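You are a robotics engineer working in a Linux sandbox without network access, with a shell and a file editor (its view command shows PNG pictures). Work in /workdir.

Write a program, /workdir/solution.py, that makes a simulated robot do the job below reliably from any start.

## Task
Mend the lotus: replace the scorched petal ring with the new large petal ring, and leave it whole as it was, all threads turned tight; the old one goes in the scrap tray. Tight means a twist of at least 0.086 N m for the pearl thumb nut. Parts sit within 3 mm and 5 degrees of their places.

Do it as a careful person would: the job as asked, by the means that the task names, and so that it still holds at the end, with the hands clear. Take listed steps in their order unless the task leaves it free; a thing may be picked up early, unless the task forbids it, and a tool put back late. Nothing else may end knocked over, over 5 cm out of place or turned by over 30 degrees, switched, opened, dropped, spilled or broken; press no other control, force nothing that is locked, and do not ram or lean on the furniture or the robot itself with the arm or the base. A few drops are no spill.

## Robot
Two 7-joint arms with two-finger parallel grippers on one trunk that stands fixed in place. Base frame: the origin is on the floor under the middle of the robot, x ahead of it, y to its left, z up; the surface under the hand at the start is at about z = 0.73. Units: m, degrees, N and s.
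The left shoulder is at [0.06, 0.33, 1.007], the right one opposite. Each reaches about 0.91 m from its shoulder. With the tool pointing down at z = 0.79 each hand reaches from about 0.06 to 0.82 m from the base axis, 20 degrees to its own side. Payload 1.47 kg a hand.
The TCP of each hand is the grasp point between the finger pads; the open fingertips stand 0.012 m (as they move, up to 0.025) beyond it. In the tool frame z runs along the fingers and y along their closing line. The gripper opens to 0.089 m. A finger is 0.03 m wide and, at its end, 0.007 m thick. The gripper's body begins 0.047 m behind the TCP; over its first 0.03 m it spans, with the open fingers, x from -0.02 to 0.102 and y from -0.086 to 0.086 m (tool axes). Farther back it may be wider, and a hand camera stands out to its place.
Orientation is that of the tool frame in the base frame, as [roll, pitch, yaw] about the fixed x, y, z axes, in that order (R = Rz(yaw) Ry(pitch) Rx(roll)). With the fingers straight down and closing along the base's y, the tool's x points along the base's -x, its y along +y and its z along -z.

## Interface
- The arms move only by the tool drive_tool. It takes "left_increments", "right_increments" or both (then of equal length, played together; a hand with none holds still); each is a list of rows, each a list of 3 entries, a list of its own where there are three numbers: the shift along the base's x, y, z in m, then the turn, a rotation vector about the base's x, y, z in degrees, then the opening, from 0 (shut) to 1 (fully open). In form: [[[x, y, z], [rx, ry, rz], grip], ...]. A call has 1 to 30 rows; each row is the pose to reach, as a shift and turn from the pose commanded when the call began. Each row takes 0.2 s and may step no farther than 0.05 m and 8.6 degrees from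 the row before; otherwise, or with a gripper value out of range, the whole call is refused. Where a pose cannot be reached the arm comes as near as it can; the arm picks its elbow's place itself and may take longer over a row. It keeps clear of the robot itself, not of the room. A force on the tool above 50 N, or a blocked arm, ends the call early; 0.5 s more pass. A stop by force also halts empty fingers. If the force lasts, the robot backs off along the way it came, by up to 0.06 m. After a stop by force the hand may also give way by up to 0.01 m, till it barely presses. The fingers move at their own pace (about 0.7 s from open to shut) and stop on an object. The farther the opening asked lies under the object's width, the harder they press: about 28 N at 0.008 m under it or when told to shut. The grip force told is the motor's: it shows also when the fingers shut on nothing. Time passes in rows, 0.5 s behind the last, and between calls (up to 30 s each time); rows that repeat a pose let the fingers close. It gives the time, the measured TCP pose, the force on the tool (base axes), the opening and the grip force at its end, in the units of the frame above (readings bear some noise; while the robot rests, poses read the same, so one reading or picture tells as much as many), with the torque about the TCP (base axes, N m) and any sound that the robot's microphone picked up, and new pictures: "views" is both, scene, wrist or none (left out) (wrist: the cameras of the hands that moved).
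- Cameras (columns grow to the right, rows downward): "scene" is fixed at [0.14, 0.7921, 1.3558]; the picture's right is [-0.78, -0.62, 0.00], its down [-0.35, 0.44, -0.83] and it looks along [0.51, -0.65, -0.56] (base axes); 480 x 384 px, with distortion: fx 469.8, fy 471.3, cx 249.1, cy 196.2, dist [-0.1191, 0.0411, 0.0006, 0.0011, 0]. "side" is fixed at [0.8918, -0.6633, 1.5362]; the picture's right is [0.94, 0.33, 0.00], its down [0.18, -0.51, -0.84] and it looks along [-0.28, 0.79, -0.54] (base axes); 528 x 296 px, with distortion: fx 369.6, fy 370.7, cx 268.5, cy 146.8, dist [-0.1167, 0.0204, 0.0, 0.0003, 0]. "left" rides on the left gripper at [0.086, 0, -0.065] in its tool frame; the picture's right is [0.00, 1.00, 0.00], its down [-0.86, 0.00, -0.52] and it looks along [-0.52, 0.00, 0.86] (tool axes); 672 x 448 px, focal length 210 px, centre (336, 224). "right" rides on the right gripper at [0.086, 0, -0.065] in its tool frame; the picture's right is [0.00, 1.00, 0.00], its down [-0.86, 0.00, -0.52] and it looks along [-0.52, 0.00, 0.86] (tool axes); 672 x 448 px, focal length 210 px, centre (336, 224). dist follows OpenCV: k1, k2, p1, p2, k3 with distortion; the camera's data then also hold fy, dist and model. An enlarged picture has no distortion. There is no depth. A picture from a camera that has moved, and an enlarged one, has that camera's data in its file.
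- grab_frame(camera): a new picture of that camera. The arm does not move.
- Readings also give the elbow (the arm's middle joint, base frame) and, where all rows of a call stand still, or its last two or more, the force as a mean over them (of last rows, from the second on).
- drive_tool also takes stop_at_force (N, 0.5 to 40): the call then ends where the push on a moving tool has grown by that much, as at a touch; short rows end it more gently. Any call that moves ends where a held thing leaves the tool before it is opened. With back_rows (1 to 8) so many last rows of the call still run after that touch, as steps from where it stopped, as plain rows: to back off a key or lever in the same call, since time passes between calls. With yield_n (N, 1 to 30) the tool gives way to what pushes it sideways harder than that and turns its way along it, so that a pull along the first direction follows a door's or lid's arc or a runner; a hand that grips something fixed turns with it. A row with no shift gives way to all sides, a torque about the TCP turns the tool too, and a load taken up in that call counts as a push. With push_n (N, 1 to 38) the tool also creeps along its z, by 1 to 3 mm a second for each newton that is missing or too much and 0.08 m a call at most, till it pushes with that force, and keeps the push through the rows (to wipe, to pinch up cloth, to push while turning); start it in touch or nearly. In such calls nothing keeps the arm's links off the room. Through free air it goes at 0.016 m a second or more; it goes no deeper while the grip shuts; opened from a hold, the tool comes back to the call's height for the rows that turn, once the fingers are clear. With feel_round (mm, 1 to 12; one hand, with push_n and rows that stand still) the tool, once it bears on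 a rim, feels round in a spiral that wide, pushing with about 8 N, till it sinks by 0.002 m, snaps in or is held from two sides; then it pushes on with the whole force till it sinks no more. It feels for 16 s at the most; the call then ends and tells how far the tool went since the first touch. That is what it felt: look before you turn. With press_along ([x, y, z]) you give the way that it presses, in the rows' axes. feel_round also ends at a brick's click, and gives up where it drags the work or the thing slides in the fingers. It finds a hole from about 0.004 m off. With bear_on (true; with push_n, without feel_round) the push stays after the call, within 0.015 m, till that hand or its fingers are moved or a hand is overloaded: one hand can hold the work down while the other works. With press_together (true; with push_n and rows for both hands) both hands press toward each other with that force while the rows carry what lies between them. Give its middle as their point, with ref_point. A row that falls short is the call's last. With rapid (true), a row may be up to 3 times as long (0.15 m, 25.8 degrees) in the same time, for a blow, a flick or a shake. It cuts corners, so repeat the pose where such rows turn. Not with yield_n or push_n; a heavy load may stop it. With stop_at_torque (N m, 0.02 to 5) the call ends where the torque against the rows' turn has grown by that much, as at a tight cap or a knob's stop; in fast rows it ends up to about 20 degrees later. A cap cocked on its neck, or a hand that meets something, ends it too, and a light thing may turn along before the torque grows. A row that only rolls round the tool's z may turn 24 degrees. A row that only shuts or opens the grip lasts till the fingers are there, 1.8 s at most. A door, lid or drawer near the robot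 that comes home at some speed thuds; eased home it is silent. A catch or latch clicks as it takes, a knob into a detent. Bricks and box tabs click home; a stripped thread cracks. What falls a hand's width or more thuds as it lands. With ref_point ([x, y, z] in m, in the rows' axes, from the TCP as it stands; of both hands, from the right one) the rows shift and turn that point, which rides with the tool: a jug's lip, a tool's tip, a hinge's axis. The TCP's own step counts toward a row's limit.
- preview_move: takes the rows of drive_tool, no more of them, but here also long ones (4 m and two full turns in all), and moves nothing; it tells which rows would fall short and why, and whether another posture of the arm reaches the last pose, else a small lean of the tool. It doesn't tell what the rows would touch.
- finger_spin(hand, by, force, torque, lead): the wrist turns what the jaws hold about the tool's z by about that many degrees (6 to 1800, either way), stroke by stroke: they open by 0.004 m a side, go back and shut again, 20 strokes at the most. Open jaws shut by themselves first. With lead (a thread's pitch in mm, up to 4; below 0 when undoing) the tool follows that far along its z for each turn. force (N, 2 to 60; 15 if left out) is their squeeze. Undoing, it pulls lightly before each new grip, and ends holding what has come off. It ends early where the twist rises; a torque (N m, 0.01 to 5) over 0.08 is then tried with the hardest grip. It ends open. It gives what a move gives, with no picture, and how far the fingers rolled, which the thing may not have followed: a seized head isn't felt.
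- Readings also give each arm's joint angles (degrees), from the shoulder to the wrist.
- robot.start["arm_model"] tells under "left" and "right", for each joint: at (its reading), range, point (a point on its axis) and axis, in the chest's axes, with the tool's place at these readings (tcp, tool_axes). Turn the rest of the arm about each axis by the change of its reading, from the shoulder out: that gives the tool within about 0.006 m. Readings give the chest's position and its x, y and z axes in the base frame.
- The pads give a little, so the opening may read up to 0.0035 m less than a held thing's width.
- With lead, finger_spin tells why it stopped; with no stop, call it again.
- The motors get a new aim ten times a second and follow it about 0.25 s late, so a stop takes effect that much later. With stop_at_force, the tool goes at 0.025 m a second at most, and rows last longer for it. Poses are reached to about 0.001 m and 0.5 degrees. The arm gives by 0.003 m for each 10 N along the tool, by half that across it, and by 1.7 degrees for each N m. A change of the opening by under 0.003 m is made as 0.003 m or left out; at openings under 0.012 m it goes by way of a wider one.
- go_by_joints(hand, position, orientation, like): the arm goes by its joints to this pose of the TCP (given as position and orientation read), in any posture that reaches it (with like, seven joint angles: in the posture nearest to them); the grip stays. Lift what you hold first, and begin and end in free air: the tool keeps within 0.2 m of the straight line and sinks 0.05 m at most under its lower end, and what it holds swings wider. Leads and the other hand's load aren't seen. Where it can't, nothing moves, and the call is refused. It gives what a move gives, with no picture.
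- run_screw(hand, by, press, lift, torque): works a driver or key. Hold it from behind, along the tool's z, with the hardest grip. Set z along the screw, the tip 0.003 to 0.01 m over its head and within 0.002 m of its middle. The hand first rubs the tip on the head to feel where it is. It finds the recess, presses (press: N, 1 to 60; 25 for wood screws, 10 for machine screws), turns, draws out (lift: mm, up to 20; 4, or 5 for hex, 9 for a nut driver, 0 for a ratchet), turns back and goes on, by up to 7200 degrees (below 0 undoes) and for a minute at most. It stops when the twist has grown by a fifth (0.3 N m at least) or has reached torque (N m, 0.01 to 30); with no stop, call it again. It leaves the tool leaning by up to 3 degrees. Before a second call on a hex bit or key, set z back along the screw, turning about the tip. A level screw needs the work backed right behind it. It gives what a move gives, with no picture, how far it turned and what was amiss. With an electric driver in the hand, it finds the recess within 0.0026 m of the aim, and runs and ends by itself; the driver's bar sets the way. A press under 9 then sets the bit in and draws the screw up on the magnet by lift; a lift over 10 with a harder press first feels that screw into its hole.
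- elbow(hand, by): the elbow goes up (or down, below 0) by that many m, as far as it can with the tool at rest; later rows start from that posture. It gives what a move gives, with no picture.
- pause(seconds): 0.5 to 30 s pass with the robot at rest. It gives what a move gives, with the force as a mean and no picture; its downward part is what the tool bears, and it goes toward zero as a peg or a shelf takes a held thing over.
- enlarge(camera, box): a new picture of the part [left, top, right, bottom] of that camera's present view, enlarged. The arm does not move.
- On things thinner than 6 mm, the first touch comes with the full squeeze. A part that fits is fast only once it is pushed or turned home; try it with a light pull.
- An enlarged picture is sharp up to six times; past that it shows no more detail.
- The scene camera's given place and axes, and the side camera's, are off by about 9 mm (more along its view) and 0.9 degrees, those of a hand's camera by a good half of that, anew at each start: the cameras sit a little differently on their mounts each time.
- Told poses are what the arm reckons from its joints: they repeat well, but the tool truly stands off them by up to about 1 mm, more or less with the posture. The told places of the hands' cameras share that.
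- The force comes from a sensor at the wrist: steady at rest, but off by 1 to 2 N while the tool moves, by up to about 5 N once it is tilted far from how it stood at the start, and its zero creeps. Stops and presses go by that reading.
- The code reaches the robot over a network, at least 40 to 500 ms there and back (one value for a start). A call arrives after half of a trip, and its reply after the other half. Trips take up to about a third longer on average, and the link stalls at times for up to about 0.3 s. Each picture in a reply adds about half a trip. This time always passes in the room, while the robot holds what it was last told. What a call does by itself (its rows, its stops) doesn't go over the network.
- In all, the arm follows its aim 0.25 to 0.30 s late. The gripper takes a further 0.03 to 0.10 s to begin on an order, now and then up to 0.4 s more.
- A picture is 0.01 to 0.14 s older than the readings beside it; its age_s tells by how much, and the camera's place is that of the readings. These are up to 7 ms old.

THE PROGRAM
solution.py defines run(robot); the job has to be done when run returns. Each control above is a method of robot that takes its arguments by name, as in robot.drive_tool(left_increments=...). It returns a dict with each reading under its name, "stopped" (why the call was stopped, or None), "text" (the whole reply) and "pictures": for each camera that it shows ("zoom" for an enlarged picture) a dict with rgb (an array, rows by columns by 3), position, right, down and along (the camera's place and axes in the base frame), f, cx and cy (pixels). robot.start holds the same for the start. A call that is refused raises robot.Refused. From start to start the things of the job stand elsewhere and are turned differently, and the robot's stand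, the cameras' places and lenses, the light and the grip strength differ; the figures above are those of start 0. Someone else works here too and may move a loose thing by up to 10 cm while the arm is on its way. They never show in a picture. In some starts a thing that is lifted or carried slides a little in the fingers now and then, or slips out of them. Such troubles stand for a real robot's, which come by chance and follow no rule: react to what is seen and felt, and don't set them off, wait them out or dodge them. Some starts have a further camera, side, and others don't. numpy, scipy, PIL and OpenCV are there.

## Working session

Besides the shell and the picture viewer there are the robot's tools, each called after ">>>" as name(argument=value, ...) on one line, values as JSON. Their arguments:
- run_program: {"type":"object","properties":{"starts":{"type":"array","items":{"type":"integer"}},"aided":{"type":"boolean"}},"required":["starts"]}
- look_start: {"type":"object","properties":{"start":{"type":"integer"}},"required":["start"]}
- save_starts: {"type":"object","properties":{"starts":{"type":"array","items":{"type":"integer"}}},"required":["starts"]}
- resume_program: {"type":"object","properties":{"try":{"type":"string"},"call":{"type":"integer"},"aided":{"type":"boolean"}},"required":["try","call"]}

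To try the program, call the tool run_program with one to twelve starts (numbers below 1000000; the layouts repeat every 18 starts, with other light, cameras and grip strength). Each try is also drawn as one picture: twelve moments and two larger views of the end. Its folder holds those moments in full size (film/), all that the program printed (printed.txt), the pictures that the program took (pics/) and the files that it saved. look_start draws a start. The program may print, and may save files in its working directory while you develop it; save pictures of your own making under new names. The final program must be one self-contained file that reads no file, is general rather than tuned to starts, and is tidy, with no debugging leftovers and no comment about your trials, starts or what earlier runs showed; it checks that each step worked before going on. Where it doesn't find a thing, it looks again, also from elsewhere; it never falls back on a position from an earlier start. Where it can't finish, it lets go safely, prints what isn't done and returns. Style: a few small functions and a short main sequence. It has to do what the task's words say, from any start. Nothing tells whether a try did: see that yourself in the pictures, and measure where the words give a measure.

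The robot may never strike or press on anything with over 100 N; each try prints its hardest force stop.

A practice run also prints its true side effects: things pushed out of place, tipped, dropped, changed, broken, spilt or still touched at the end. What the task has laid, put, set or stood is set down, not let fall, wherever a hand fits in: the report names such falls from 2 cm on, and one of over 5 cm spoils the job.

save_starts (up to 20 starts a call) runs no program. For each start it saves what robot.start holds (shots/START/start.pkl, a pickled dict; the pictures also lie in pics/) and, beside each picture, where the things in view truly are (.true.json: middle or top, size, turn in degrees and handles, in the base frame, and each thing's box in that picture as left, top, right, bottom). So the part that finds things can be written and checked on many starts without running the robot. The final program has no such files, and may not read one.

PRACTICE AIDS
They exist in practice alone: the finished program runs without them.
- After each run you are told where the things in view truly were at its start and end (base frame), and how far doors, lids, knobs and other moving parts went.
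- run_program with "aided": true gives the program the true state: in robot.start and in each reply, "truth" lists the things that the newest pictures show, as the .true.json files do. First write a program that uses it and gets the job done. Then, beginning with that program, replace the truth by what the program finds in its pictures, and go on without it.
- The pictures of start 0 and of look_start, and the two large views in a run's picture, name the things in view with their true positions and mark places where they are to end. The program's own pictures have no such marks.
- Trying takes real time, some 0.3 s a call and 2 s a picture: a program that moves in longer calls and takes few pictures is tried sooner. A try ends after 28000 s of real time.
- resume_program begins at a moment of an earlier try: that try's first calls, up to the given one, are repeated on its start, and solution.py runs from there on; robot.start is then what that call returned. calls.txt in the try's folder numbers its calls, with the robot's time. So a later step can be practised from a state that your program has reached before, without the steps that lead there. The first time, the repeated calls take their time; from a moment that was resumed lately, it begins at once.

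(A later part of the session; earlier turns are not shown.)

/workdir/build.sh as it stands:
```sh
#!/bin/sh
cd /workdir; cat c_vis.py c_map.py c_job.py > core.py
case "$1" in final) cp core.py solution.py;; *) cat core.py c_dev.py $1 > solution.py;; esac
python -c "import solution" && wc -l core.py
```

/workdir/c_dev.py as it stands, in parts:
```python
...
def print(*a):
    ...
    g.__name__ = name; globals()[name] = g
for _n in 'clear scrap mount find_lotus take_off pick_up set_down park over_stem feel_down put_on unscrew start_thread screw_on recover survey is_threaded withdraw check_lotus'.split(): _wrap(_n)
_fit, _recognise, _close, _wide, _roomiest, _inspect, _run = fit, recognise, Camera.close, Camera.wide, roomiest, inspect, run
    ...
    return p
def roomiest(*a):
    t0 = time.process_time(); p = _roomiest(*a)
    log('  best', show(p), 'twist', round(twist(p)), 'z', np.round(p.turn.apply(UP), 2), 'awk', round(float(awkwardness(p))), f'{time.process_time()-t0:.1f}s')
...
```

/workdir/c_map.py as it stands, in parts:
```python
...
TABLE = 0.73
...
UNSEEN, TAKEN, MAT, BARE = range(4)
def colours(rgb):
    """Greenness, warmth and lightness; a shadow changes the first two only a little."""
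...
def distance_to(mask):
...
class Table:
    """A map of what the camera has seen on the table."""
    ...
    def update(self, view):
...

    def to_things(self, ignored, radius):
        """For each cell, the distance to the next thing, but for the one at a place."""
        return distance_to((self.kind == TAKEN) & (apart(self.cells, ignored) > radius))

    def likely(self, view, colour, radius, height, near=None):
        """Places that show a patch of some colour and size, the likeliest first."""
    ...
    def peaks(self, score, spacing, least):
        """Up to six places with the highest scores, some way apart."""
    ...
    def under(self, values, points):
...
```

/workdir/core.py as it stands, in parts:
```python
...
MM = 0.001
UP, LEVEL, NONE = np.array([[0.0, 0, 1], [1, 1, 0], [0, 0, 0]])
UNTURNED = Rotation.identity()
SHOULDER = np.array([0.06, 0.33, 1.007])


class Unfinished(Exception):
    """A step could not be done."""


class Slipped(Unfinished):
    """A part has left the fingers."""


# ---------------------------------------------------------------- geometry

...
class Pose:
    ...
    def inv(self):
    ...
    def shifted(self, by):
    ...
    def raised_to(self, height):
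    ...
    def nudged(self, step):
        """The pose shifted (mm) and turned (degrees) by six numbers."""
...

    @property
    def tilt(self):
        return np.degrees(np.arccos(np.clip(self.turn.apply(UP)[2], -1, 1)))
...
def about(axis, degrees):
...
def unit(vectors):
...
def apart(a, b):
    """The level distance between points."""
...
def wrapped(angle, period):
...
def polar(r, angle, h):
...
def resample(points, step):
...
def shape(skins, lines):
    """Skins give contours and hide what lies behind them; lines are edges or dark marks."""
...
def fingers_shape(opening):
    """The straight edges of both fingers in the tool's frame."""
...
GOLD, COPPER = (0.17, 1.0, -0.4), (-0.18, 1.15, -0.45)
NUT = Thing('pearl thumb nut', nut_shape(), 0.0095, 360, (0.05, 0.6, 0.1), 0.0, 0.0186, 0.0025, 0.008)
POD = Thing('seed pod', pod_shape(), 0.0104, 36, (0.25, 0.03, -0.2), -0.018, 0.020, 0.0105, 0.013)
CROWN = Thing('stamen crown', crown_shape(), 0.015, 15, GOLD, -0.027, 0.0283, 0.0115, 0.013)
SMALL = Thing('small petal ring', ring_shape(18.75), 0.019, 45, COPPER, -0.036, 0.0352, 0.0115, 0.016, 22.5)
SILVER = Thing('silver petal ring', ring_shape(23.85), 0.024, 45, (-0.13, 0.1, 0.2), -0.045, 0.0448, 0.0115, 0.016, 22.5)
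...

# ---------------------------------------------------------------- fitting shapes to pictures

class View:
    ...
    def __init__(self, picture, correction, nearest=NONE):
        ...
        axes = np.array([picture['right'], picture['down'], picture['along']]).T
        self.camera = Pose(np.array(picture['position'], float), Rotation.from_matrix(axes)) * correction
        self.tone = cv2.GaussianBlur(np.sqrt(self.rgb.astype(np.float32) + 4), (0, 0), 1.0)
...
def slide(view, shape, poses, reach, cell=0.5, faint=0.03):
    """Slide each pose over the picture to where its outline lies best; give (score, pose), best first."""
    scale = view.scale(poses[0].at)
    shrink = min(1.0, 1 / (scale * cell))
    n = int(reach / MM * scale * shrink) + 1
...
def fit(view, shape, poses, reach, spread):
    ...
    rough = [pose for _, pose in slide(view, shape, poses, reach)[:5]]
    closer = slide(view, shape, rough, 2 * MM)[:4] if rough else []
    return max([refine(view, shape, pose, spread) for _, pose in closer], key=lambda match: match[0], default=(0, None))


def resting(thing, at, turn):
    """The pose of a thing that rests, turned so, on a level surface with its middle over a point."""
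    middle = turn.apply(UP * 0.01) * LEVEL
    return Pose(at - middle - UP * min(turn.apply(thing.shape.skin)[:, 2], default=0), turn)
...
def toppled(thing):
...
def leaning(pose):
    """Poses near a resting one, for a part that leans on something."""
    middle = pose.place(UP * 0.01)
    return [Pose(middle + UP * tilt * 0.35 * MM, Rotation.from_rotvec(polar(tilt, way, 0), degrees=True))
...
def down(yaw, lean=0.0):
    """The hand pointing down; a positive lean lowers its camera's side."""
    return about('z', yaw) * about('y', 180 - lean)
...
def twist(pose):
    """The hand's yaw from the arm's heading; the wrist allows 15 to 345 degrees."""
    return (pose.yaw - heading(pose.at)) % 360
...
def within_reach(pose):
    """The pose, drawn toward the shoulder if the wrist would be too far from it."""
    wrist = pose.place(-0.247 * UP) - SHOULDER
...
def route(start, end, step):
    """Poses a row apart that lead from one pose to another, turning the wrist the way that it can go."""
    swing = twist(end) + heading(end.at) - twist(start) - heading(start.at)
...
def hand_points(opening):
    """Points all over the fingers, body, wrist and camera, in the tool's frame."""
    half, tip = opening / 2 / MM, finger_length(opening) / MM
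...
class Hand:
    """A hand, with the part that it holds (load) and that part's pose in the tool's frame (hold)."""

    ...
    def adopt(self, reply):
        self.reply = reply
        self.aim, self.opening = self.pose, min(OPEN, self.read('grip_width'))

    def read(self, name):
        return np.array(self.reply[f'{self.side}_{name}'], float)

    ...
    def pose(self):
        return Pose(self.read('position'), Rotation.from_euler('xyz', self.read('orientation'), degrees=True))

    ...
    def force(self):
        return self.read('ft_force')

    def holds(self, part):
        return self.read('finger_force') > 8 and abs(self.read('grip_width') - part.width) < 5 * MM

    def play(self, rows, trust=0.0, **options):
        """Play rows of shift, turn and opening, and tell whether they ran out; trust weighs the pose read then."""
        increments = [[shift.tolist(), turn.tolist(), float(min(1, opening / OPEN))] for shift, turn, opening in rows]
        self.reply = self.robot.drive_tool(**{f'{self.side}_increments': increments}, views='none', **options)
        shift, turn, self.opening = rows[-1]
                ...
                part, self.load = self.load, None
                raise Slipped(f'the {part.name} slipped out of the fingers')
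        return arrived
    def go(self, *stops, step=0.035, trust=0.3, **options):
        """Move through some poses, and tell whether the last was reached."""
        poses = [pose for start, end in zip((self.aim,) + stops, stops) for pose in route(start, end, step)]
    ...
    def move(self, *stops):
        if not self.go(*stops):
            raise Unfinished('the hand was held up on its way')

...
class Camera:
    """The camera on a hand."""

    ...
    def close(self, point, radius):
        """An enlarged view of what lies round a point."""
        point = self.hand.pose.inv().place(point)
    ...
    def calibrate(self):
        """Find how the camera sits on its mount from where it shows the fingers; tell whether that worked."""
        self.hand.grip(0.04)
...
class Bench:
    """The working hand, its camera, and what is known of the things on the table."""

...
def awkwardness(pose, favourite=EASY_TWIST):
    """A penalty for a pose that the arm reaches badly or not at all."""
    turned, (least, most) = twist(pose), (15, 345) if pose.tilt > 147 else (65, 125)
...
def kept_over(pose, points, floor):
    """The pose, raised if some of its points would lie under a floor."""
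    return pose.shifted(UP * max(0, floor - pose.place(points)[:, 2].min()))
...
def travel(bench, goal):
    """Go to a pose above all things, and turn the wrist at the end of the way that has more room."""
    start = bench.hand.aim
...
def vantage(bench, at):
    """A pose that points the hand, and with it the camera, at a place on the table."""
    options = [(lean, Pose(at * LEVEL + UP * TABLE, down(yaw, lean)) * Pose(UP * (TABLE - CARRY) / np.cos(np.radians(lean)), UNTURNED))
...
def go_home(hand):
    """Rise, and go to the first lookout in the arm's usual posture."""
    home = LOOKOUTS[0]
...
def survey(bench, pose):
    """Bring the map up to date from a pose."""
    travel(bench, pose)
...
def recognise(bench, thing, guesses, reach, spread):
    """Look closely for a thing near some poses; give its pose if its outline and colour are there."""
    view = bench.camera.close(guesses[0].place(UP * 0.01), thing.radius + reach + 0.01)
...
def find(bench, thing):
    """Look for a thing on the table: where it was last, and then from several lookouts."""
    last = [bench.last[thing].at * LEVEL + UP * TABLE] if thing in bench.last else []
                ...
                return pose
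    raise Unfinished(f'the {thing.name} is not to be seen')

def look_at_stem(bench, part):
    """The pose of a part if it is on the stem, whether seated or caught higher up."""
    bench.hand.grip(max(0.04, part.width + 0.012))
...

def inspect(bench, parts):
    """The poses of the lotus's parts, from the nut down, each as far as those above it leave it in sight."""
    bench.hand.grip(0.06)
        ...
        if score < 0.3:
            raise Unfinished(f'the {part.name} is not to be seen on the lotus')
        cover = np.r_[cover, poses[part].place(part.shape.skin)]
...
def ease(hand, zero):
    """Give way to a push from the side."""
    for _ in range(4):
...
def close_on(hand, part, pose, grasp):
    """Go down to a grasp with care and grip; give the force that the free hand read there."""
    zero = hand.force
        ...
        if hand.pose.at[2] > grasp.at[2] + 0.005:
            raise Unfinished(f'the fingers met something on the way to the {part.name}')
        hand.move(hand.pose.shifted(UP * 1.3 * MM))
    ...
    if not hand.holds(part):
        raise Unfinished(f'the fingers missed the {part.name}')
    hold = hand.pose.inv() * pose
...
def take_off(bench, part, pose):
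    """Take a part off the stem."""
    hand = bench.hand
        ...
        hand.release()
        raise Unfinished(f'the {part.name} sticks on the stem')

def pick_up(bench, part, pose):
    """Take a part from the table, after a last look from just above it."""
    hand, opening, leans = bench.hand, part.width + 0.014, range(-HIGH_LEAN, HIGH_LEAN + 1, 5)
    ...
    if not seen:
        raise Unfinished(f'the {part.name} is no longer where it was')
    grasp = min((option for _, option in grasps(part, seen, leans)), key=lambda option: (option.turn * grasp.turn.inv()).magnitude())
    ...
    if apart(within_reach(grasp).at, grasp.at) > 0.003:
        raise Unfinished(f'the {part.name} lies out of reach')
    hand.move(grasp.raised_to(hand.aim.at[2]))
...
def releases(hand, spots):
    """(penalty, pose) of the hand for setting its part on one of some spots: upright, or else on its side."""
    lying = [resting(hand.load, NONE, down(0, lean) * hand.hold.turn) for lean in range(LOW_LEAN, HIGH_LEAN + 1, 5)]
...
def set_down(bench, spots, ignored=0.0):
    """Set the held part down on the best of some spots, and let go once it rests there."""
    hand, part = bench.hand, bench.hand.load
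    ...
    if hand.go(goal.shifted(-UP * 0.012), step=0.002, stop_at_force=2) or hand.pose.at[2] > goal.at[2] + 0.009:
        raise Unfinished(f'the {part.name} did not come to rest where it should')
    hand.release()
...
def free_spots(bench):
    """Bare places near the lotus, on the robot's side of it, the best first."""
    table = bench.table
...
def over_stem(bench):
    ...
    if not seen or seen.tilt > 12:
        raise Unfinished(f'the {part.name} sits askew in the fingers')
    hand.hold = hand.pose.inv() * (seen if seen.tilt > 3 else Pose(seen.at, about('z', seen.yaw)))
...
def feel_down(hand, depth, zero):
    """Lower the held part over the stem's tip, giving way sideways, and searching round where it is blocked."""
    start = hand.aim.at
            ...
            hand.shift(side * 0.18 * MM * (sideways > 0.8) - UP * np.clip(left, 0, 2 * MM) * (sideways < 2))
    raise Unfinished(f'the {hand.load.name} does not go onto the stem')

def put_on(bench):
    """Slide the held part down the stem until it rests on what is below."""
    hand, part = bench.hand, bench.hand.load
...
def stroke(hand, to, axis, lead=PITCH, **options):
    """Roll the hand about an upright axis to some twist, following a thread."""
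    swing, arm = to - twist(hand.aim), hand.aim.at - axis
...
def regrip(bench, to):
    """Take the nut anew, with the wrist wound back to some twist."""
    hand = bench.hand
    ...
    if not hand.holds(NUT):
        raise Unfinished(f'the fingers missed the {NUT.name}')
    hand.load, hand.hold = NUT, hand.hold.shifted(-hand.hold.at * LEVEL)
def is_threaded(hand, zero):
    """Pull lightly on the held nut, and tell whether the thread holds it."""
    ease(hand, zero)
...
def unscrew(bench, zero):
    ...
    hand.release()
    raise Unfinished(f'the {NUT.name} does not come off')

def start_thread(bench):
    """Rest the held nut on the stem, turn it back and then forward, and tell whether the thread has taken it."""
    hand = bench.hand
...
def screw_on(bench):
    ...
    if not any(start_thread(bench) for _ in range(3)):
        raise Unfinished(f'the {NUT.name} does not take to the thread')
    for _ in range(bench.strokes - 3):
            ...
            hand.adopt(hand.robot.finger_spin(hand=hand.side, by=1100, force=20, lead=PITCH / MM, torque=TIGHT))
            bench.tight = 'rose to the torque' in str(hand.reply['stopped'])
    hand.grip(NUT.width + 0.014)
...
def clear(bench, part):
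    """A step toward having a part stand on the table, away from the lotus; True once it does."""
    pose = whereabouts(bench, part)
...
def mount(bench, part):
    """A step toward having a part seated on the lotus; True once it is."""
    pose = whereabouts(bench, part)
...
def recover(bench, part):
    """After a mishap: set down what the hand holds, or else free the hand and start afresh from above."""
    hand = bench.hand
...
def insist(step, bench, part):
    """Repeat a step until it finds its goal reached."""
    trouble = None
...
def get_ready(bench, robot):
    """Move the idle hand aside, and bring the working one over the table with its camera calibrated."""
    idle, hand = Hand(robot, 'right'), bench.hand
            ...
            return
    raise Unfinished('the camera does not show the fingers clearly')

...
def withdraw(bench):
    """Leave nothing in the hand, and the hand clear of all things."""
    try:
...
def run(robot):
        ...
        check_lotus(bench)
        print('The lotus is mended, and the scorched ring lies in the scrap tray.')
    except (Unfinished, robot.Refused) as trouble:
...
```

```bash
cd /workdir && cat > c_job.py <<'E'


# ---------------------------------------------------------------- the hand and its camera

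OPEN = 0.0887
LOW_LEAN, HIGH_LEAN = -60, 20
EASY_TWIST = 35


def down(yaw, lean=0.0):
    """The hand pointing down; a positive lean lowers its camera's side."""
    return about('z', yaw) * about('y', 180 - lean)


def heading(at):
    return np.degrees(np.arctan2(at[1] - SHOULDER[1], at[0] - SHOULDER[0]))


def twist(pose):
    """The hand's yaw from the arm's heading; the wrist allows 15 to 345 degrees."""
    return (pose.yaw - heading(pose.at)) % 360


def overhead(x, y, z, twisted=EASY_TWIST):
    at = np.array([x, y, z])
    return Pose(at, down(heading(at) + twisted))


def pointing(at, turn, distance):
    """The pose that points the fingers at a point from some distance."""
    return Pose(at - turn.apply(UP * distance), turn)


def within_reach(pose):
    """The pose, drawn toward the shoulder if the wrist would be too far from it."""
    wrist = pose.place(-0.247 * UP) - SHOULDER
    beyond = np.hypot(*wrist[:2]) - 0.076 - np.sqrt(max(0, 0.632 ** 2 - wrist[2] ** 2))
    return pose.shifted(-unit(wrist * LEVEL) * max(0, beyond))


def route(start, end, step):
    """Poses a row apart that lead from one pose to another, turning the wrist the way that it can go."""
    swing = twist(end) + heading(end.at) - twist(start) - heading(start.at)
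    tip = (about('z', -swing) * end.turn * start.turn.inv()).as_rotvec(degrees=True)
    count = int(np.linalg.norm(end.at - start.at) / step + (abs(swing) + np.linalg.norm(tip)) / 8) + 1
    for share in np.arange(1, count + 1) / count:
        turn = about('z', share * swing) * Rotation.from_rotvec(share * tip, degrees=True) * start.turn
        yield within_reach(Pose(start.at + share * (end.at - start.at), turn))


def finger_length(opening):
    lengths = [24.6, 25.3, 25, 24.3, 23.3, 21.8, 18.8, 12.5]
    return np.interp(opening / MM, [0, 19, 28, 38, 48, 58, 70, 89], lengths) * MM


def hand_points(opening):
    """Points all over the fingers, body, wrist and camera, in the tool's frame."""
    half, tip = opening / 2 / MM, finger_length(opening) / MM
    flank = [(12, half + 8, tip), (15, half + 8, tip - 3), (15, half + 15, 0), (20, half + 45, -30),
             (40, 55, -55), (45, 45, -100), (45, 45, -280)]
    ribs = flank, np.multiply(flank, [-1, 1, 1]), [(40, 18, -47), (105, 18, -47), (105, 18, -90)]
    points = np.concatenate([np.r_[rib, resample(rib, 15)] for rib in ribs]) * MM
    return np.concatenate([points * [1, across, 1] for across in np.linspace(-1, 1, 5)])


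class Hand:
    """A hand, with the part that it holds (load) and that part's pose in the tool's frame (hold)."""

    def __init__(self, robot, side):
        self.robot, self.side, self.load, self.hold = robot, side, None, None
        self.last = {}          # where things were last held or seen
        self.dropped = set()    # parts that slipped and have not been set down since
        self.adopt(robot.start)

    def adopt(self, reply):
        self.reply = reply
        self.aim, self.opening = self.pose, min(OPEN, self.read('grip_width'))

    def read(self, name):
        return np.array(self.reply[f'{self.side}_{name}'], float)

    @property
    def pose(self):
        return Pose(self.read('position'), Rotation.from_euler('xyz', self.read('orientation'), degrees=True))

    @property
    def force(self):
        return self.read('ft_force')

    def holds(self, part):
        return self.read('finger_force') > 8 and abs(self.read('grip_width') - part.width) < 5 * MM

    def play(self, rows, trust=0.0, **options):
        """Play rows of shift, turn and opening, and tell whether they ran out; trust weighs the pose read then."""
        increments = [[shift.tolist(), turn.tolist(), float(min(1, opening / OPEN))] for shift, turn, opening in rows]
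        self.reply = self.robot.drive_tool(**{f'{self.side}_increments': increments}, views='none', **options)
        shift, turn, self.opening = rows[-1]
        aim = self.aim.nudged(np.r_[shift / MM, turn])
        off, askew = aim.step_to(self.pose)
        arrived = not self.reply['stopped'] and np.linalg.norm(off) < 6 * MM and np.linalg.norm(askew) < 6
        self.aim = aim.nudged(np.r_[off / MM, askew] * trust) if arrived else self.pose
        if self.load:
            self.check_load()
        return arrived

    def check_load(self):
        part = self.load
        self.last[part] = self.pose * self.hold
        if not self.holds(part):
            self.load = None
            self.dropped.add(part)
            raise Slipped(f'the {part.name} slipped out of the fingers')

    def go(self, *stops, step=0.035, trust=0.3, **options):
        """Move through some poses, and tell whether the last was reached."""
        poses = [pose for start, end in zip((self.aim,) + stops, stops) for pose in route(start, end, step)]
        calls = [poses[first:first + 21] for first in range(0, len(poses), 21)]
        return all(self.play([(*self.aim.step_to(pose), self.opening) for pose in call], trust, **options)
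                   for call in calls)

    def move(self, *stops):
        if not self.go(*stops):
            raise Mishap('the hand was held up on its way')

    def shift(self, by, **options):
        return self.go(self.aim.shifted(by), trust=0, **options)

    def grip(self, opening):
        if abs(opening - self.opening) > MM:
            self.play([(NONE, NONE, opening)] * 2)

    def release(self):
        part, self.load = self.load, None
        self.dropped.discard(part)
        self.grip(part.width + 0.012)


class Camera:
    """The camera on a hand."""

    def __init__(self, hand):
        self.hand, self.correction = hand, Pose(NONE, UNTURNED)
        self.lens = View(hand.reply['pictures'][hand.side], self.correction)
        self.lens.camera = hand.pose.inv() * self.lens.camera

    def wide(self):
        hand = self.hand
        nearest = hand.pose.place(np.array([0.035, 0, 0.04] if hand.load else [0.02, 0, 0.026]))
        return View(hand.robot.grab_frame(camera=hand.side)['pictures'][hand.side], self.correction, nearest)

    def close(self, point, radius):
        """An enlarged view of what lies round a point."""
        point = self.hand.pose.inv().place(point)
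        half = int(np.clip(self.lens.scale(point) * radius / MM, 38, 220)) // 2 * np.array([3, 2])
        middle = np.clip(self.lens.project(point), half, self.lens.size - half).astype(int)
        reply = self.hand.robot.enlarge(camera=self.hand.side, box=np.r_[middle - half, middle + half].tolist())
        return View(reply['pictures']['zoom'], self.correction)

    def calibrate(self):
        """Find how the camera sits on its mount from where it shows the fingers; tell whether that worked."""
        self.hand.grip(0.04)
        tool = self.hand.pose
        view = self.close(tool.at, 0.033)
        guesses = [tool.shifted(view.camera.turn.apply(np.array(offset) * MM))
                   for offset in product((-8, 0, 8), (-8, 0, 8), range(-20, 21, 3))]
        score, seen = fit(view, fingers_shape(self.hand.read('grip_width')), guesses, 0.006, [9, 9, 9, 1, 1, 1])
        if score > 0.6:
            self.correction = view.camera.inv() * tool * seen.inv() * view.camera
            self.lens.camera = self.lens.camera * self.correction
        return score > 0.6


# ---------------------------------------------------------------- getting about

CARRY = TABLE + 0.19
NUT_FOOT = TABLE + 0.11
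STEM_TIP = NUT_FOOT + 0.008
OVER_LOTUS = NUT_FOOT + 0.053
LOTUS_OUTLINE = [(0.057, 0.02), (0.04, 0.045), (0.03, 0.1), (0.01, 0.13)]       # radius and height
USUAL_POSTURE = [17, -5, 0, 100, 0, 85, -155]
LOOKOUTS = [overhead(0.52, 0.2, 1.08, 22), overhead(0.64, 0.17, 1.04, 22), overhead(0.38, 0.12, 1.0),
            overhead(0.6, 0.1, 0.98, 180), overhead(0.55, -0.05, 1.0), overhead(0.52, 0.33, 1.0),
            overhead(0.4, -0.05, 0.98, 90), overhead(0.42, 0.3, 0.98, 300)]


class Bench:
    """The working hand, its camera, and what is known of the things on the table."""

    def __init__(self, robot):
        self.hand = Hand(robot, 'left')
        self.camera, self.table, self.last = Camera(self.hand), Table(), self.hand.last
        self.stem = None        # the tight nut's foot
        self.seats = {}         # where the parts belong on the stem
        self.misses = 0         # failed tries in a row at picking a part up
        self.strokes = 0        # that it took to get the nut off
        self.tight = False


def clearance(bench, points, but=None):
    """How far points keep from the lotus, the tray's wall and the loose parts but one."""
    height, gaps = points[..., 2] - TABLE, []
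    for radius, top in LOTUS_OUTLINE:
        gaps.append(np.maximum(apart(points, bench.stem) - radius, height - top))
    for thing, pose in bench.last.items():
        if thing is TRAY:
            gaps.append(np.maximum(abs(off_middle(pose, points) - 0.05) - 0.003, height - 0.024))
        elif thing is not but:
            gaps.append(np.maximum(apart(points, pose.place(MIDDLE)) - thing.radius, height - 0.022))
    return np.min(gaps, 0)


def off_middle(tray, points):
    return abs(tray.inv().place(points)[..., :2]).max(-1)


def awkwardness(pose, favourite=EASY_TWIST):
    """A penalty for a pose that the arm reaches badly or not at all."""
    turned, (least, most) = twist(pose), (15, 345) if pose.tilt > 147 else (65, 125)
    beyond = apart(within_reach(pose).at, pose.at) / MM
    return 0.1 * abs(turned - favourite) + 1000 * (not least < turned < most) + 4 * beyond


def kept_over(pose, points, floor):
    """The pose, raised if some of its points would lie under a floor."""
    return pose.shifted(UP * max(0, floor - pose.place(points)[:, 2].min()))


def roomiest(bench, options, opening, part=None, favourite=EASY_TWIST, ignored=None):
    """Of (penalty, pose) options for the hand, the pose that best keeps it clear of all but a part."""
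    table, hull, ignored = bench.table, hand_points(opening), ignored or part
    to_things = table.to_things(ignored, bench.last.get(ignored))
    least, best = np.inf, None
    for penalty, pose in sorted(options, key=lambda option: option[0]):
        if penalty < least:
            raised = kept_over(pose, hull, TABLE)
            points = raised.place(hull)
            gaps = np.min([np.maximum(table.under(to_things, points), 0.5 * (points[:, 2] - TABLE - 0.026)),
                           table.under(table.to_tall, points), clearance(bench, points, part)], 0) / MM
            penalty += 2 * max(0, 20 - gaps.min()) + 10 * np.maximum(0, 6 - gaps).sum()
            penalty += 4 * (raised.at - pose.at)[2] / MM + awkwardness(raised, favourite)
            least, best = (penalty, raised) if penalty < least else (least, best)
    return best


def travel(bench, goal):
    """Go to a pose above all things, and turn the wrist at the end of the way that has more room."""
    start = bench.hand.aim
    height = OVER_LOTUS if apart(start.at, goal.at) < 0.01 and not bench.hand.load else CARRY
    ends = [within_reach(pose.raised_to(max(height, pose.at[2]))) for pose in (start, goal)]
    roomy = max(ends, key=lambda pose: bench.table.under(bench.table.to_tall, pose.at)).at
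    before, after = (Pose(roomy, about('z', heading(roomy) - heading(pose.at)) * pose.turn) for pose in ends)
    stops = [ends[0], before, Pose(roomy, down(after.yaw)), after, ends[1]]
    bench.hand.move(*[stop for last, stop in zip([start] + stops, stops) if not stop.is_near(last)], goal)


def go_home(hand):
    """Rise, and go to the first lookout in the arm's usual posture."""
    home = LOOKOUTS[0]
    hand.go(hand.aim.raised_to(max(home.at[2], hand.aim.at[2])))
    hand.adopt(hand.robot.go_by_joints(hand=hand.side, position=home.at.tolist(), like=USUAL_POSTURE,
                                       orientation=home.turn.as_euler('xyz', degrees=True).tolist()))


def vantage(bench, at):
    """A pose that points the hand, and with it the camera, at a place on the table."""
    hand, place = bench.hand, at * LEVEL + UP * TABLE
    options = [(lean, pointing(place, down(yaw, lean), (CARRY - TABLE) / np.cos(np.radians(lean))))
               for yaw in range(0, 360, 15) for lean in (0, 10, 20, 30)]
    return roomiest(bench, options, hand.opening, favourite=twist(hand.aim) if hand.load else EASY_TWIST)


def survey(bench, pose):
    """Bring the map up to date from a pose."""
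    travel(bench, pose)
    view = bench.camera.wide()
    bench.table.update(view)
    return view


# ---------------------------------------------------------------- finding things

ON_STEM, ON_TABLE, LOOSE = [2, 2, 1, 1.5, 1.5, 5], [3, 3, 1.5, 2, 2, 5], [3, 3, 4, 5, 5, 5]
LOOK_ALIKES = {NUT: POD, POD: NUT, NEW: OLD, OLD: NEW}
UPPER_PARTS = (NUT, POD, CROWN, SMALL, SILVER)


def has_colour(bench, view, part, pose):
    shown = sample(colours(view.rgb), view.project(pose.place(part.shape.skin[None, ::20]))).mean((0, 1))
    own, other = (np.linalg.norm((shown - bench.table.colour - one.colour) / [0.15, 0.45, 1.2])
                  for one in (part, LOOK_ALIKES.get(part, part)))
    return own <= min(2, other)


def recognise(bench, thing, guesses, reach, spread):
    """Look closely for a thing near some poses; give its pose if its outline and colour are there."""
    view = bench.camera.close(guesses[0].place(MIDDLE), thing.radius + reach + 0.01)
    if thing is TRAY:
        rough = [pose for _, pose in slide(view, thing.shape, guesses, reach, 1.0, 0.3)[:3]]
        return next((pose for score, pose in slide(view, thing.shape, rough, 3 * MM, 1.0, 0.3) if score > 0.6), None)
    enough, (score, pose) = 0.2 if thing is OLD else 0.45, fit(view, thing.shape, guesses, reach, spread)
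    if thing.flat and enough / 3 < score < enough:
        enough, (score, pose) = enough + 0.1, fit(view, thing.shape, leaning(pose), 0.004, LOOSE)
    return pose if score > enough and has_colour(bench, view, thing, pose) else None


def find(bench, thing):
    """Look for a thing on the table: where it was last, and then from several lookouts."""
    last = [bench.last[thing].place(MIDDLE) * LEVEL + UP * TABLE] if thing in bench.last else []
    turns = standing(thing) + ([] if thing is TRAY else toppled(thing))
    for lookout in [vantage(bench, place) for place in last] + LOOKOUTS:
        view = survey(bench, lookout)
        for place in last + bench.table.likely(view, thing.colour, thing.radius, 0.01, *last):
            guesses = [resting(thing, place, turn) for turn in turns]
            if pose := recognise(bench, thing, guesses, 0.008 + thing.radius / 2, ON_TABLE):
                bench.last[thing] = pose
                return pose
    raise Unfinished(f'the {thing.name} is not to be seen')


def is_on_stem(bench, pose):
    return apart(pose.at, bench.stem) < 0.005 and pose.at[2] > TABLE + 0.04


def look_at_stem(bench, part):
    """The pose of a part if it is on the stem, whether seated or caught higher up."""
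    bench.hand.grip(max(0.04, part.width + 0.012))
    heights = np.arange(NUT_FOOT + part.seat, STEM_TIP + MM, 0.003)
    for twisted, tried, spread in ((35, heights[:1], ON_STEM), (35, heights, LOOSE), (95, heights, LOOSE)):
        travel(bench, overhead(*bench.stem[:2], OVER_LOTUS, twisted))
        guesses = [Pose(bench.stem, turn).raised_to(height) for height in tried for turn in standing(part)]
        pose = recognise(bench, part, guesses, 0.005, spread)
        if pose and is_on_stem(bench, pose):
            bench.last[part] = pose
            return pose


def whereabouts(bench, part):
    near_stem = apart(bench.last[part].at, bench.stem) < 0.05
    return near_stem and look_at_stem(bench, part) or find(bench, part)


def inspect(bench):
    """The poses of the lotus's upper parts, each as far as those above it leave it in sight."""
    bench.hand.grip(0.06)
    travel(bench, overhead(*bench.stem[:2], OVER_LOTUS))
    view, poses, cover = bench.camera.close(bench.stem - UP * 0.015, 0.042), {}, np.zeros((0, 3))
    for part in UPPER_PARTS:
        foot = (poses[NUT].at if poses else bench.stem) * LEVEL + UP * (NUT_FOOT + part.seat)
        skin, normals = np.r_[part.shape.skin, cover - foot], np.r_[part.shape.normals, 0 * cover]
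        score, poses[part] = fit(view, part.shape._replace(skin=skin, normals=normals),
                                 [Pose(foot, turn) for turn in standing(part)], 0.002 if poses else 0.012, ON_STEM)
        if score < 0.3:
            raise Mishap(f'the {part.name} is not to be seen on the lotus')
        cover = np.r_[cover, poses[part].place(part.shape.skin)]
    return poses


def note_seats(bench):
    """Note how the parts sit; the large ring's petals belong between those of the next."""
    bench.seats = inspect(bench)
    bench.stem = np.mean([seat.at for seat in bench.seats.values()], 0) * LEVEL + UP * NUT_FOOT
    bench.last.update(bench.seats)
    staggered = about('z', bench.seats[SILVER].yaw + NEW.period / 2)
    bench.last[OLD] = bench.seats[NEW] = Pose(bench.stem + UP * NEW.seat, staggered)


def find_lotus(bench, top):
    """Find the lotus by its golden crown and its top part."""
    for lookout in LOOKOUTS:
        view = survey(bench, lookout)
        for place in bench.table.likely(view, GOLD, CROWN.radius, 0.095):
            if pose := recognise(bench, top, [Pose(place, UNTURNED).raised_to(NUT_FOOT)], 0.025, ON_STEM):
                bench.stem = pose.at
                note_seats(bench)
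                return True
    raise Unfinished('the lotus is not to be seen')


# ---------------------------------------------------------------- taking

def grasps(part, pose, leans=range(-HIGH_LEAN, HIGH_LEAN + 1, 5)):
    """(penalty, pose) of the hand for the ways to take a part; a fallen one is taken so that it can be stood up."""
    axis = pose.turn.apply(UP)
    if abs(axis[2]) > 0.8:
        yaws = pose.yaw + part.flat + np.arange(0, 360, min(part.period, 45))
    else:
        yaws = np.degrees(np.arctan2(axis[1], axis[0])) + np.array([0, 180, -15, 15, 165, 195])
    if axis[2] > 0.8:
        point, off_centre = pose.place(UP * (part.bite + 0.006)), 0
    else:
        point, off_centre = pose.place(UP * part.belt), min(0.008, part.radius - 0.01)
    point[2] = max(point[2], TABLE + 0.007)
    for yaw, lean in product(yaws, leans):
        turn, pad = down(yaw, lean), [np.sign(lean) * off_centre, 0, finger_length(part.width) - 0.006]
        x, y, z = turn.inv().apply(axis)
        upright = np.degrees(np.arctan2(-x, -z))
        left_over = abs(upright - np.clip(upright, LOW_LEAN, HIGH_LEAN))
        yield abs(lean) + 3 * left_over + 50 * abs(y), Pose(point - turn.apply(pad), turn)


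def ease(hand, zero):
    """Give way to a push from the side."""
    for _ in range(4):
        side = (hand.force - zero) * LEVEL
        if np.linalg.norm(side) > 1.8:
            hand.shift(side * 0.18 * MM)


def close_on(hand, part, pose, grasp):
    """Go down to a grasp with care and grip; give the force that the free hand read there."""
    hand.move(grasp.raised_to(hand.aim.at[2]))
    zero = hand.force
    if not hand.go(grasp, step=0.005, stop_at_force=4) or (hand.force - zero)[2] > 1.5:
        if hand.pose.at[2] > grasp.at[2] + 0.005:
            raise Mishap(f'the fingers met something on the way to the {part.name}')
        hand.move(hand.pose.shifted(UP * 1.3 * MM))
    zero = hand.force
    hand.grip(part.width - 0.003)
    if not hand.holds(part):
        raise Mishap(f'the fingers missed the {part.name}')
    hold = hand.pose.inv() * pose
    hand.load, hand.hold = part, hold.shifted(np.array([0, -hold.place(UP * part.belt)[1], 0]))
    return zero


def take_off(bench, part, pose):
    """Take a part off the stem."""
    hand = bench.hand
    grasp = min((grasp for _, grasp in grasps(part, Pose(pose.at, about('z', pose.yaw)), [0])), key=awkwardness)
    hand.grip(part.width + 0.012)
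    zero = close_on(hand, part, pose, grasp)
    ease(hand, zero)
    if part is NUT:
        unscrew(bench, zero)
    if not hand.shift(UP * (STEM_TIP + 0.003 - (hand.aim * hand.hold).at[2]), step=0.005, stop_at_force=10):
        hand.release()
        raise Mishap(f'the {part.name} sticks on the stem')


def pick_up(bench, part, pose, favourite):
    """Take a part from the table, after a last look from just above it."""
    hand, opening = bench.hand, part.width + 0.014
    planned = roomiest(bench, grasps(part, pose), opening, part, favourite)
    hand.grip(opening)
    travel(bench, planned.shifted(UP * 0.03))
    guesses = [Pose(pose.at + UP * rise * MM, about('z', spin) * pose.turn)
               for rise in (0, 2, 4, 7) for spin in (0, -4, 4)]
    seen = recognise(bench, part, guesses, 0.008, ON_TABLE)
    if not seen:
        raise Mishap(f'the {part.name} is no longer where it was')
    grasp = min((grasp for _, grasp in grasps(part, seen)), key=lambda one: (one.inv() * planned).turn.magnitude())
    grasp = kept_over(grasp, hand_points(opening), max(TABLE, seen.place(part.shape.skin)[:, 2].min()) - MM)
    if apart(within_reach(grasp).at, grasp.at) > 0.003:
        raise Mishap(f'the {part.name} lies out of reach')
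    close_on(hand, part, seen, grasp)
    hand.move(hand.aim.shifted(UP * 0.012))


def slide_out(bench, part, pose):
    """Slide a hemmed-in part into the open, with the shut fingers on top of it."""
    hand, middle = bench.hand, pose.place(MIDDLE)
    paths = middle + polar(np.linspace(0.01, 0.04, 7), np.arange(0, 360, 10)[:, None], 0)
    room = np.minimum(0.04, bench.table.under(bench.table.to_things(part, pose), paths[:, -1]))
    far = np.maximum(0, apart(paths[:, -1], SHOULDER) - 0.65)
    way = paths[np.argmax(2 * clearance(bench, paths, part).min(1) + room - 2 * far), -1] - middle
    top = middle * LEVEL + UP * pose.place(part.shape.skin)[:, 2].max()
    touch = roomiest(bench, [(2 * abs(lean), pointing(top, down(yaw, lean), finger_length(0)))
                             for yaw in range(0, 360, 15) for lean in (0, -10, 10, -20, 20)], 0, part)
    hand.grip(0)
    travel(bench, touch.shifted(UP * 0.02))
    hand.go(touch.shifted(-UP * 0.012), step=0.002, stop_at_force=2)
    hand.go(hand.aim.shifted(way), step=0.003, trust=1, push_n=3, stop_at_force=8)
    hand.move(hand.aim.shifted(UP * 0.03))
    bench.last[part] = pose.shifted(way)


def take(bench, part, pose):
    """Take a part from where it is; after a miss from another side, and after two by way of sliding it out."""
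    if is_on_stem(bench, pose):
        return take_off(bench, part, pose)
    survey(bench, vantage(bench, pose.at))
    bench.misses += 1
    if bench.misses % 3 == 0:
        slide_out(bench, part, pose)
        raise Mishap(f'the {part.name} had to be slid into the open')
    pick_up(bench, part, pose, EASY_TWIST if bench.misses % 3 == 1 else 270)
    bench.misses = 0


# ---------------------------------------------------------------- putting

def free_spots(bench):
    """Bare places near the lotus, on the robot's side of it, the best first."""
    table, cells = bench.table, bench.table.cells
    room = np.minimum(distance_to(table.kind != BARE), clearance(bench, cells, bench.hand.load))
    from_stem = apart(cells, bench.stem)
    faults = [10 * (0.07 - room), 10 * (0.135 - from_stem), 3 * (abs(apart(cells, SHOULDER) - 0.47) - 0.12),
              2 * (0.2 - table.to_tall), cells[..., 0] - bench.stem[0] + 0.06]
    return table.peaks(1 / (from_stem + np.maximum(0, faults).sum(0)), 0.04, 0)


def releases(hand, spots):
    """(penalty, pose) of the hand for setting its part on one of some spots: upright, or else on its side."""
    lying = [resting(hand.load, NONE, down(0, lean) * hand.hold.turn) for lean in range(LOW_LEAN, HIGH_LEAN + 1, 5)]
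    tilts = [(pose.tilt if pose.tilt < 32 else 50 + abs(pose.tilt - 88), pose * hand.hold.inv()) for pose in lying]
    for (tilt, pose), yaw in product(sorted(tilts, key=lambda option: option[0])[:7], range(0, 360, 15)):
        turned = Pose(NONE, about('z', yaw)) * pose
        yield from ((3 * tilt + 5 * rank, turned.shifted(spot)) for rank, spot in enumerate(spots))


def set_down(bench, spots, inside=None):
    """Set the held part down on the best of some spots, and let go once it rests there."""
    hand, part = bench.hand, bench.hand.load
    goal = roomiest(bench, releases(hand, spots), part.width + 0.012, part, twist(hand.aim), inside)
    travel(bench, goal.shifted(UP * 0.014))
    if hand.go(goal.shifted(-UP * 0.012), step=0.002, stop_at_force=2) or hand.pose.at[2] > goal.at[2] + 0.009:
        raise Mishap(f'the {part.name} did not come to rest where it should')
    hand.release()
    hand.move(hand.aim.shifted(UP * 0.02))


def park(bench):
    survey(bench, vantage(bench, free_spots(bench)[0]))
    set_down(bench, free_spots(bench))


def hover(bench):
    """The hand's pose that holds its part upright just over the stem's tip, turned as it belongs."""
    part = bench.hand.load
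    feet = [Pose(bench.stem, about('z', bench.seats[part].yaw + spin)).raised_to(STEM_TIP + 0.007)
            for spin in np.arange(0, 360, 10 if part is NUT else part.period)]
    return min((foot * bench.hand.hold.inv() for foot in feet), key=awkwardness)


def over_stem(bench):
    """Bring the held part over the stem, as the camera shows it in the fingers; give the force read in free air."""
    hand, part = bench.hand, bench.hand.load
    travel(bench, hover(bench).shifted(UP * 0.005))
    guesses = [(hand.pose * hand.hold).shifted(UP * rise * MM) for rise in (0, -2.5, 2.5, -5, 5, -7.5, 7.5)]
    seen = recognise(bench, part, guesses, 0.008, LOOSE)
    if seen:
        hand.hold = hand.pose.inv() * (seen if seen.tilt > 3 else Pose(seen.at, about('z', seen.yaw)))
    if not seen or 180 - hover(bench).tilt > (5 if part is NUT else 12):
        raise Mishap(f'the {part.name} sits askew in the fingers')
    hand.move(hover(bench))
    return hand.force


def feel_down(hand, depth, zero):
    """Lower the held part over the stem's tip, giving way sideways, and searching round where it is blocked."""
    start = hand.aim.at
    search = (polar(1 + turn // 360, turn, 0) * MM for turn in range(0, 6000, 137))
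    for _ in range(40):
        push, left = hand.force - zero, hand.aim.at[2] - start[2] + depth
        side, sideways = push * LEVEL, np.hypot(*push[:2])
        if push[2] > 2:
            hand.shift(UP * 2.5 * MM)
            hand.shift(unit(side) * 0.6 * MM if sideways > 0.7 else (start + next(search) - hand.aim.at) * LEVEL)
        elif left < 0.1 * MM and sideways < 1.5:
            return
        else:
            hand.shift(side * 0.18 * MM * (sideways > 0.8) - UP * np.clip(left, 0, 2 * MM) * (sideways < 2))
    raise Mishap(f'the {hand.load.name} does not go onto the stem')


def put_on(bench):
    """Slide the held part down the stem until it rests on what is below."""
    hand, part = bench.hand, bench.hand.load
    zero = over_stem(bench)
    seat = hand.aim.at[2] - (hand.aim * hand.hold).at[2] + NUT_FOOT + part.seat
    hand.shift(-UP * 0.004)
    feel_down(hand, 0.014, zero)
    if hand.go(hand.aim.raised_to(seat + 0.003), step=0.004, trust=0, stop_at_force=4):
        hand.go(hand.aim.raised_to(seat - 0.004), step=0.001, trust=0, stop_at_force=2)
    hand.release()
    hand.move(hand.aim.raised_to(OVER_LOTUS))


# ---------------------------------------------------------------- the nut

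PITCH = 0.0008
WOUND, UNWOUND = 25, 325        # the wrist's twist at the ends of a stroke
TIGHT = 0.13                    # N m, half as much again as the task asks


def stroke(hand, to, axis, lead=PITCH, **options):
    """Roll the hand about an upright axis to some twist, following a thread."""
    swing, arm = to - twist(hand.aim), hand.aim.at - axis
    rows = [(about('z', angle).apply(arm) - arm + UP * lead * angle / 360, UP * angle, hand.opening)
            for angle in np.linspace(0, swing, int(abs(swing) / 23) + 2)[1:]]
    return hand.play(rows, **options)


def regrip(bench, to):
    """Take the nut anew, with the wrist wound back to some twist."""
    hand = bench.hand
    hand.load = None
    hand.grip(NUT.width + 0.009)
    hand.shift((bench.stem - hand.aim.at) * LEVEL)
    stroke(hand, to, bench.stem, lead=0)
    hand.grip(NUT.width - 0.009)
    if not hand.holds(NUT):
        raise Mishap(f'the fingers missed the {NUT.name}')
    hand.load, hand.hold = NUT, hand.hold.shifted(-hand.hold.at * LEVEL)


def is_threaded(hand, zero):
    """Pull lightly on the held nut, and tell whether the thread holds it."""
    ease(hand, zero)
    start = hand.aim
    for _ in range(4):
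        hand.shift(UP * 1.5 * MM)
        if (hand.force - zero)[2] < -3.5:
            hand.go(start, trust=0)
            return True
    return False


def unscrew(bench, zero):
    hand, bench.tight = bench.hand, False
    for count in range(1, 16):
        regrip(bench, WOUND)
        stroke(hand, UNWOUND, hand.aim.at)
        if not is_threaded(hand, zero):
            bench.strokes = bench.strokes or count
            return
    hand.release()
    raise Mishap(f'the {NUT.name} does not come off')


def start_thread(bench):
    """Rest the held nut on the stem, turn it back and then forward, and tell whether the thread has taken it."""
    hand = bench.hand
    zero = over_stem(bench)
    hand.shift(-UP * 0.004)
    for _ in range(14):
        push = hand.force - zero
        if push[2] < 2:
            hand.shift(push * LEVEL * 0.15 * MM * (np.hypot(*push[:2]) > 0.8) - UP * MM)
    for to, lead in ((UNWOUND, 0), (WOUND, PITCH)):
        stroke(hand, to, (hand.aim * hand.hold).at, lead)
    return is_threaded(hand, zero)


def screw_on(bench):
    hand = bench.hand
    if not any(start_thread(bench) for _ in range(3)):
        raise Mishap(f'the {NUT.name} does not take to the thread')
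    for _ in range(bench.strokes - 3):
        regrip(bench, UNWOUND)
        if not stroke(hand, WOUND, hand.aim.at, stop_at_torque=0.06):
            break
    hand.load = None
    for _ in range(4):
        if not bench.tight:
            hand.adopt(hand.robot.finger_spin(hand=hand.side, by=1100, force=20, lead=PITCH / MM, torque=TIGHT))
            bench.tight = 'rose to the torque' in str(hand.reply['stopped'])
    hand.grip(NUT.width + 0.014)
    hand.move(hand.aim.raised_to(OVER_LOTUS))


# ---------------------------------------------------------------- the job

REBUILT = (NEW, SILVER, SMALL, CROWN, POD, NUT)


def is_seated(bench, part, pose, slack=1.0):
    seat = bench.seats[part]
    turned = 0 if part is NUT else wrapped(pose.yaw - seat.yaw, part.period)
    off = max(abs(pose.at[2] - seat.at[2]) / 0.002, pose.tilt / 3, abs(turned) / 2.5)
    return is_on_stem(bench, pose) and off < slack and (bench.tight or part is not NUT)


def clear(bench, part):
    """A step toward having a part stand on the table, away from the lotus; True once it does."""
    pose = whereabouts(bench, part)
    around = bench.table.under(bench.table.kind, pose.at + polar(part.radius + 0.02, range(0, 360, 20), 0))
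    if pose.tilt < 15 and apart(pose.at, bench.stem) > 0.1 and np.mean(around > TAKEN) > 0.7:
        return True
    take(bench, part, pose)
    park(bench)


def scrap(bench, part):
    """A step toward having a part laid in the scrap tray; True once it is."""
    tray, pose = find(bench, TRAY), whereabouts(bench, part)
    inside = off_middle(tray, pose.at) < 0.025 and pose.place(MIDDLE)[2] < TABLE + 0.022
    if inside and part not in bench.hand.dropped:
        return True
    take(bench, part, pose)
    if pose.tilt > 35:
        return park(bench)
    set_down(bench, [find(bench, TRAY).at + UP * 0.004], inside=TRAY)


def mount(bench, part):
    """A step toward having a part seated on the lotus; True once it is."""
    pose = whereabouts(bench, part)
    if is_seated(bench, part, pose):
        return True
    try:
        take(bench, part, pose)
        (park if pose.tilt > 35 else screw_on if part is NUT else put_on)(bench)
    except Slipped as mishap:
        print(f'{mishap}; it may have moved the part below')
        recover(bench, part)
        insist(clear, bench, part)
        if part is not REBUILT[0]:
            insist(mount, bench, REBUILT[REBUILT.index(part) - 1])


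def recover(bench, part):
    """After a mishap: set down what the hand holds, or else free the hand and start afresh from above."""
    hand = bench.hand
    if hand.load:
        return park(bench)
    hand.grip(max(hand.opening, part.width + 0.012))
    go_home(hand)


def insist(step, bench, thing):
    """Repeat a step until it finds its goal reached."""
    trouble = None
    for _ in range(14):
        try:
            if trouble:
                recover(bench, thing)
            trouble = None
            if step(bench, thing):
                return
        except (Mishap, bench.hand.robot.Refused) as mishap:
            trouble = mishap
            print(f'{mishap}; trying again')
    raise Unfinished(f'{trouble or f"the {thing.name} does not stay where it is put"}')


def get_ready(bench, robot):
    """Move the idle hand aside, and bring the working one over the table with its camera calibrated."""
    idle = Hand(robot, 'right')
    way = np.array([0.38, -0.32, 1.1]) - idle.aim.at
    idle.play([(way * share, UP * -45 * share, OPEN) for share in np.linspace(0, 1, 21)[1:]])
    go_home(bench.hand)
    for lookout in LOOKOUTS:
        travel(bench, lookout)
        if bench.camera.calibrate():
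            return
    raise Unfinished('the camera does not show the fingers clearly')


def misplaced(bench):
    """The upper parts, from the nut down to the lowest that does not sit as it did."""
    wrong = [k for k, (part, pose) in enumerate(inspect(bench).items()) if not is_seated(bench, part, pose, 1.5)]
    return UPPER_PARTS[:max(wrong, default=-1) + 1]


def take_apart(bench, parts):
    for part in parts:
        insist(clear, bench, part)


def put_together(bench, parts):
    for part in parts:
        insist(mount, bench, part)


def check_lotus(bench):
    """Look the lotus over, and build it up once more if a part has shifted."""
    if parts := misplaced(bench):
        take_apart(bench, parts)
        put_together(bench, parts[::-1])
        if parts := misplaced(bench):
            raise Unfinished(f'the {parts[-1].name} does not sit as it did')


def withdraw(bench):
    """Leave nothing in the hand, and the hand clear of all things."""
    try:
        if bench.hand.load:
            park(bench)
        go_home(bench.hand)
    except (Unfinished, Mishap, bench.hand.robot.Refused) as trouble:
        print(f'The hand could not be cleared: {trouble}.')


def run(robot):
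    bench = Bench(robot)
    try:
        get_ready(bench, robot)
        insist(find_lotus, bench, NUT)
        insist(find, bench, NEW)
        insist(find, bench, TRAY)
        take_apart(bench, UPPER_PARTS)
        insist(scrap, bench, OLD)
        put_together(bench, REBUILT)
        check_lotus(bench)
        insist(scrap, bench, OLD)
        print('The lotus is mended, and the scorched ring lies in the scrap tray.')
    except (Unfinished, Mishap, robot.Refused) as trouble:
        print(f'The job is not done: {trouble}.')
    withdraw(bench)
E
python - <<'E'
def edit(f, pairs):
    s=open(f).read()
    for old,new in pairs:
        assert s.count(old)==1,(f,s.count(old),old); s=s.replace(old,new)
    open(f,'w').write(s)
edit('c_vis.py',[
('''class Unfinished(Exception):
    """A step could not be done."""


class Slipped(Unfinished):''','''class Unfinished(Exception):
    """The job cannot go on."""


class Mishap(Exception):
    """A step went wrong, and may be tried again."""


class Slipped(Mishap):'''),
("UNTURNED = Rotation.identity()\n","MIDDLE = UP * 0.01      # of a part, from its foot\nUNTURNED = Rotation.identity()\n"),
('''    @property
    def tilt(self):''','''    def step_to(self, other):
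        """The shift and the turn (degrees) that lead to another pose."""
        return other.at - self.at, (other.turn * self.turn.inv()).as_rotvec(degrees=True)

    def is_near(self, other):
        shift, turn = self.step_to(other)
        return np.linalg.norm(shift) < 1.5 * MM and np.linalg.norm(turn) < 1

    @property
    def tilt(self):'''),
("middle = turn.apply(UP * 0.01) * LEVEL","middle = turn.apply(MIDDLE) * LEVEL"),
("middle = pose.place(UP * 0.01)","middle = pose.place(MIDDLE)"),
('''    scale = view.scale(poses[0].at)
    shrink''','''    if not poses:
        return []
    scale = view.scale(poses[0].at)
    shrink'''),
('''    closer = slide(view, shape, rough, 2 * MM)[:4] if rough else []
    return max([refine(view, shape, pose, spread) for _, pose in closer], key=lambda match: match[0], default=(0, None))
''','''    matches = [refine(view, shape, pose, spread) for _, pose in slide(view, shape, rough, 2 * MM)[:4]]
    return max(matches, key=lambda match: match[0], default=(0, None))
'''),
])
edit('c_map.py',[('''    def to_things(self, ignored, radius):
        """For each cell, the distance to the next thing, but for the one at a place."""
        return distance_to((self.kind == TAKEN) & (apart(self.cells, ignored) > radius))
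''','''    def to_things(self, but, pose):
        """For each cell, the distance to the next thing, but for one at some pose."""
        ignored = apart(self.cells, pose.place(MIDDLE)) < 1.3 * but.radius + 0.012 if but else False
        return distance_to((self.kind == TAKEN) & np.logical_not(ignored))
''')])
edit('c_dev.py',[
("def roomiest(*a):\n    t0 = time.process_time(); p = _roomiest(*a)","def roomiest(*a, **k):\n    t0 = time.process_time(); p = _roomiest(*a, **k)"),
("def inspect(bench, parts):\n    out = _inspect(bench, parts)","def inspect(bench):\n    out = _inspect(bench)"),
("'clear scrap mount","'slide_out clear scrap mount"),
])
E
./build.sh; awk 'length>120' core.py; python --version; python -m pyflakes core.py 2>&1 | head
```

```text
1271 core.py
SILVER = Thing('silver petal ring', ring_shape(23.85), 0.024, 45, (-0.13, 0.1, 0.2), -0.045, 0.0448, 0.0115, 0.016, 22.5)
Python 3.13.15
python3.13: No module named pyflakes
```

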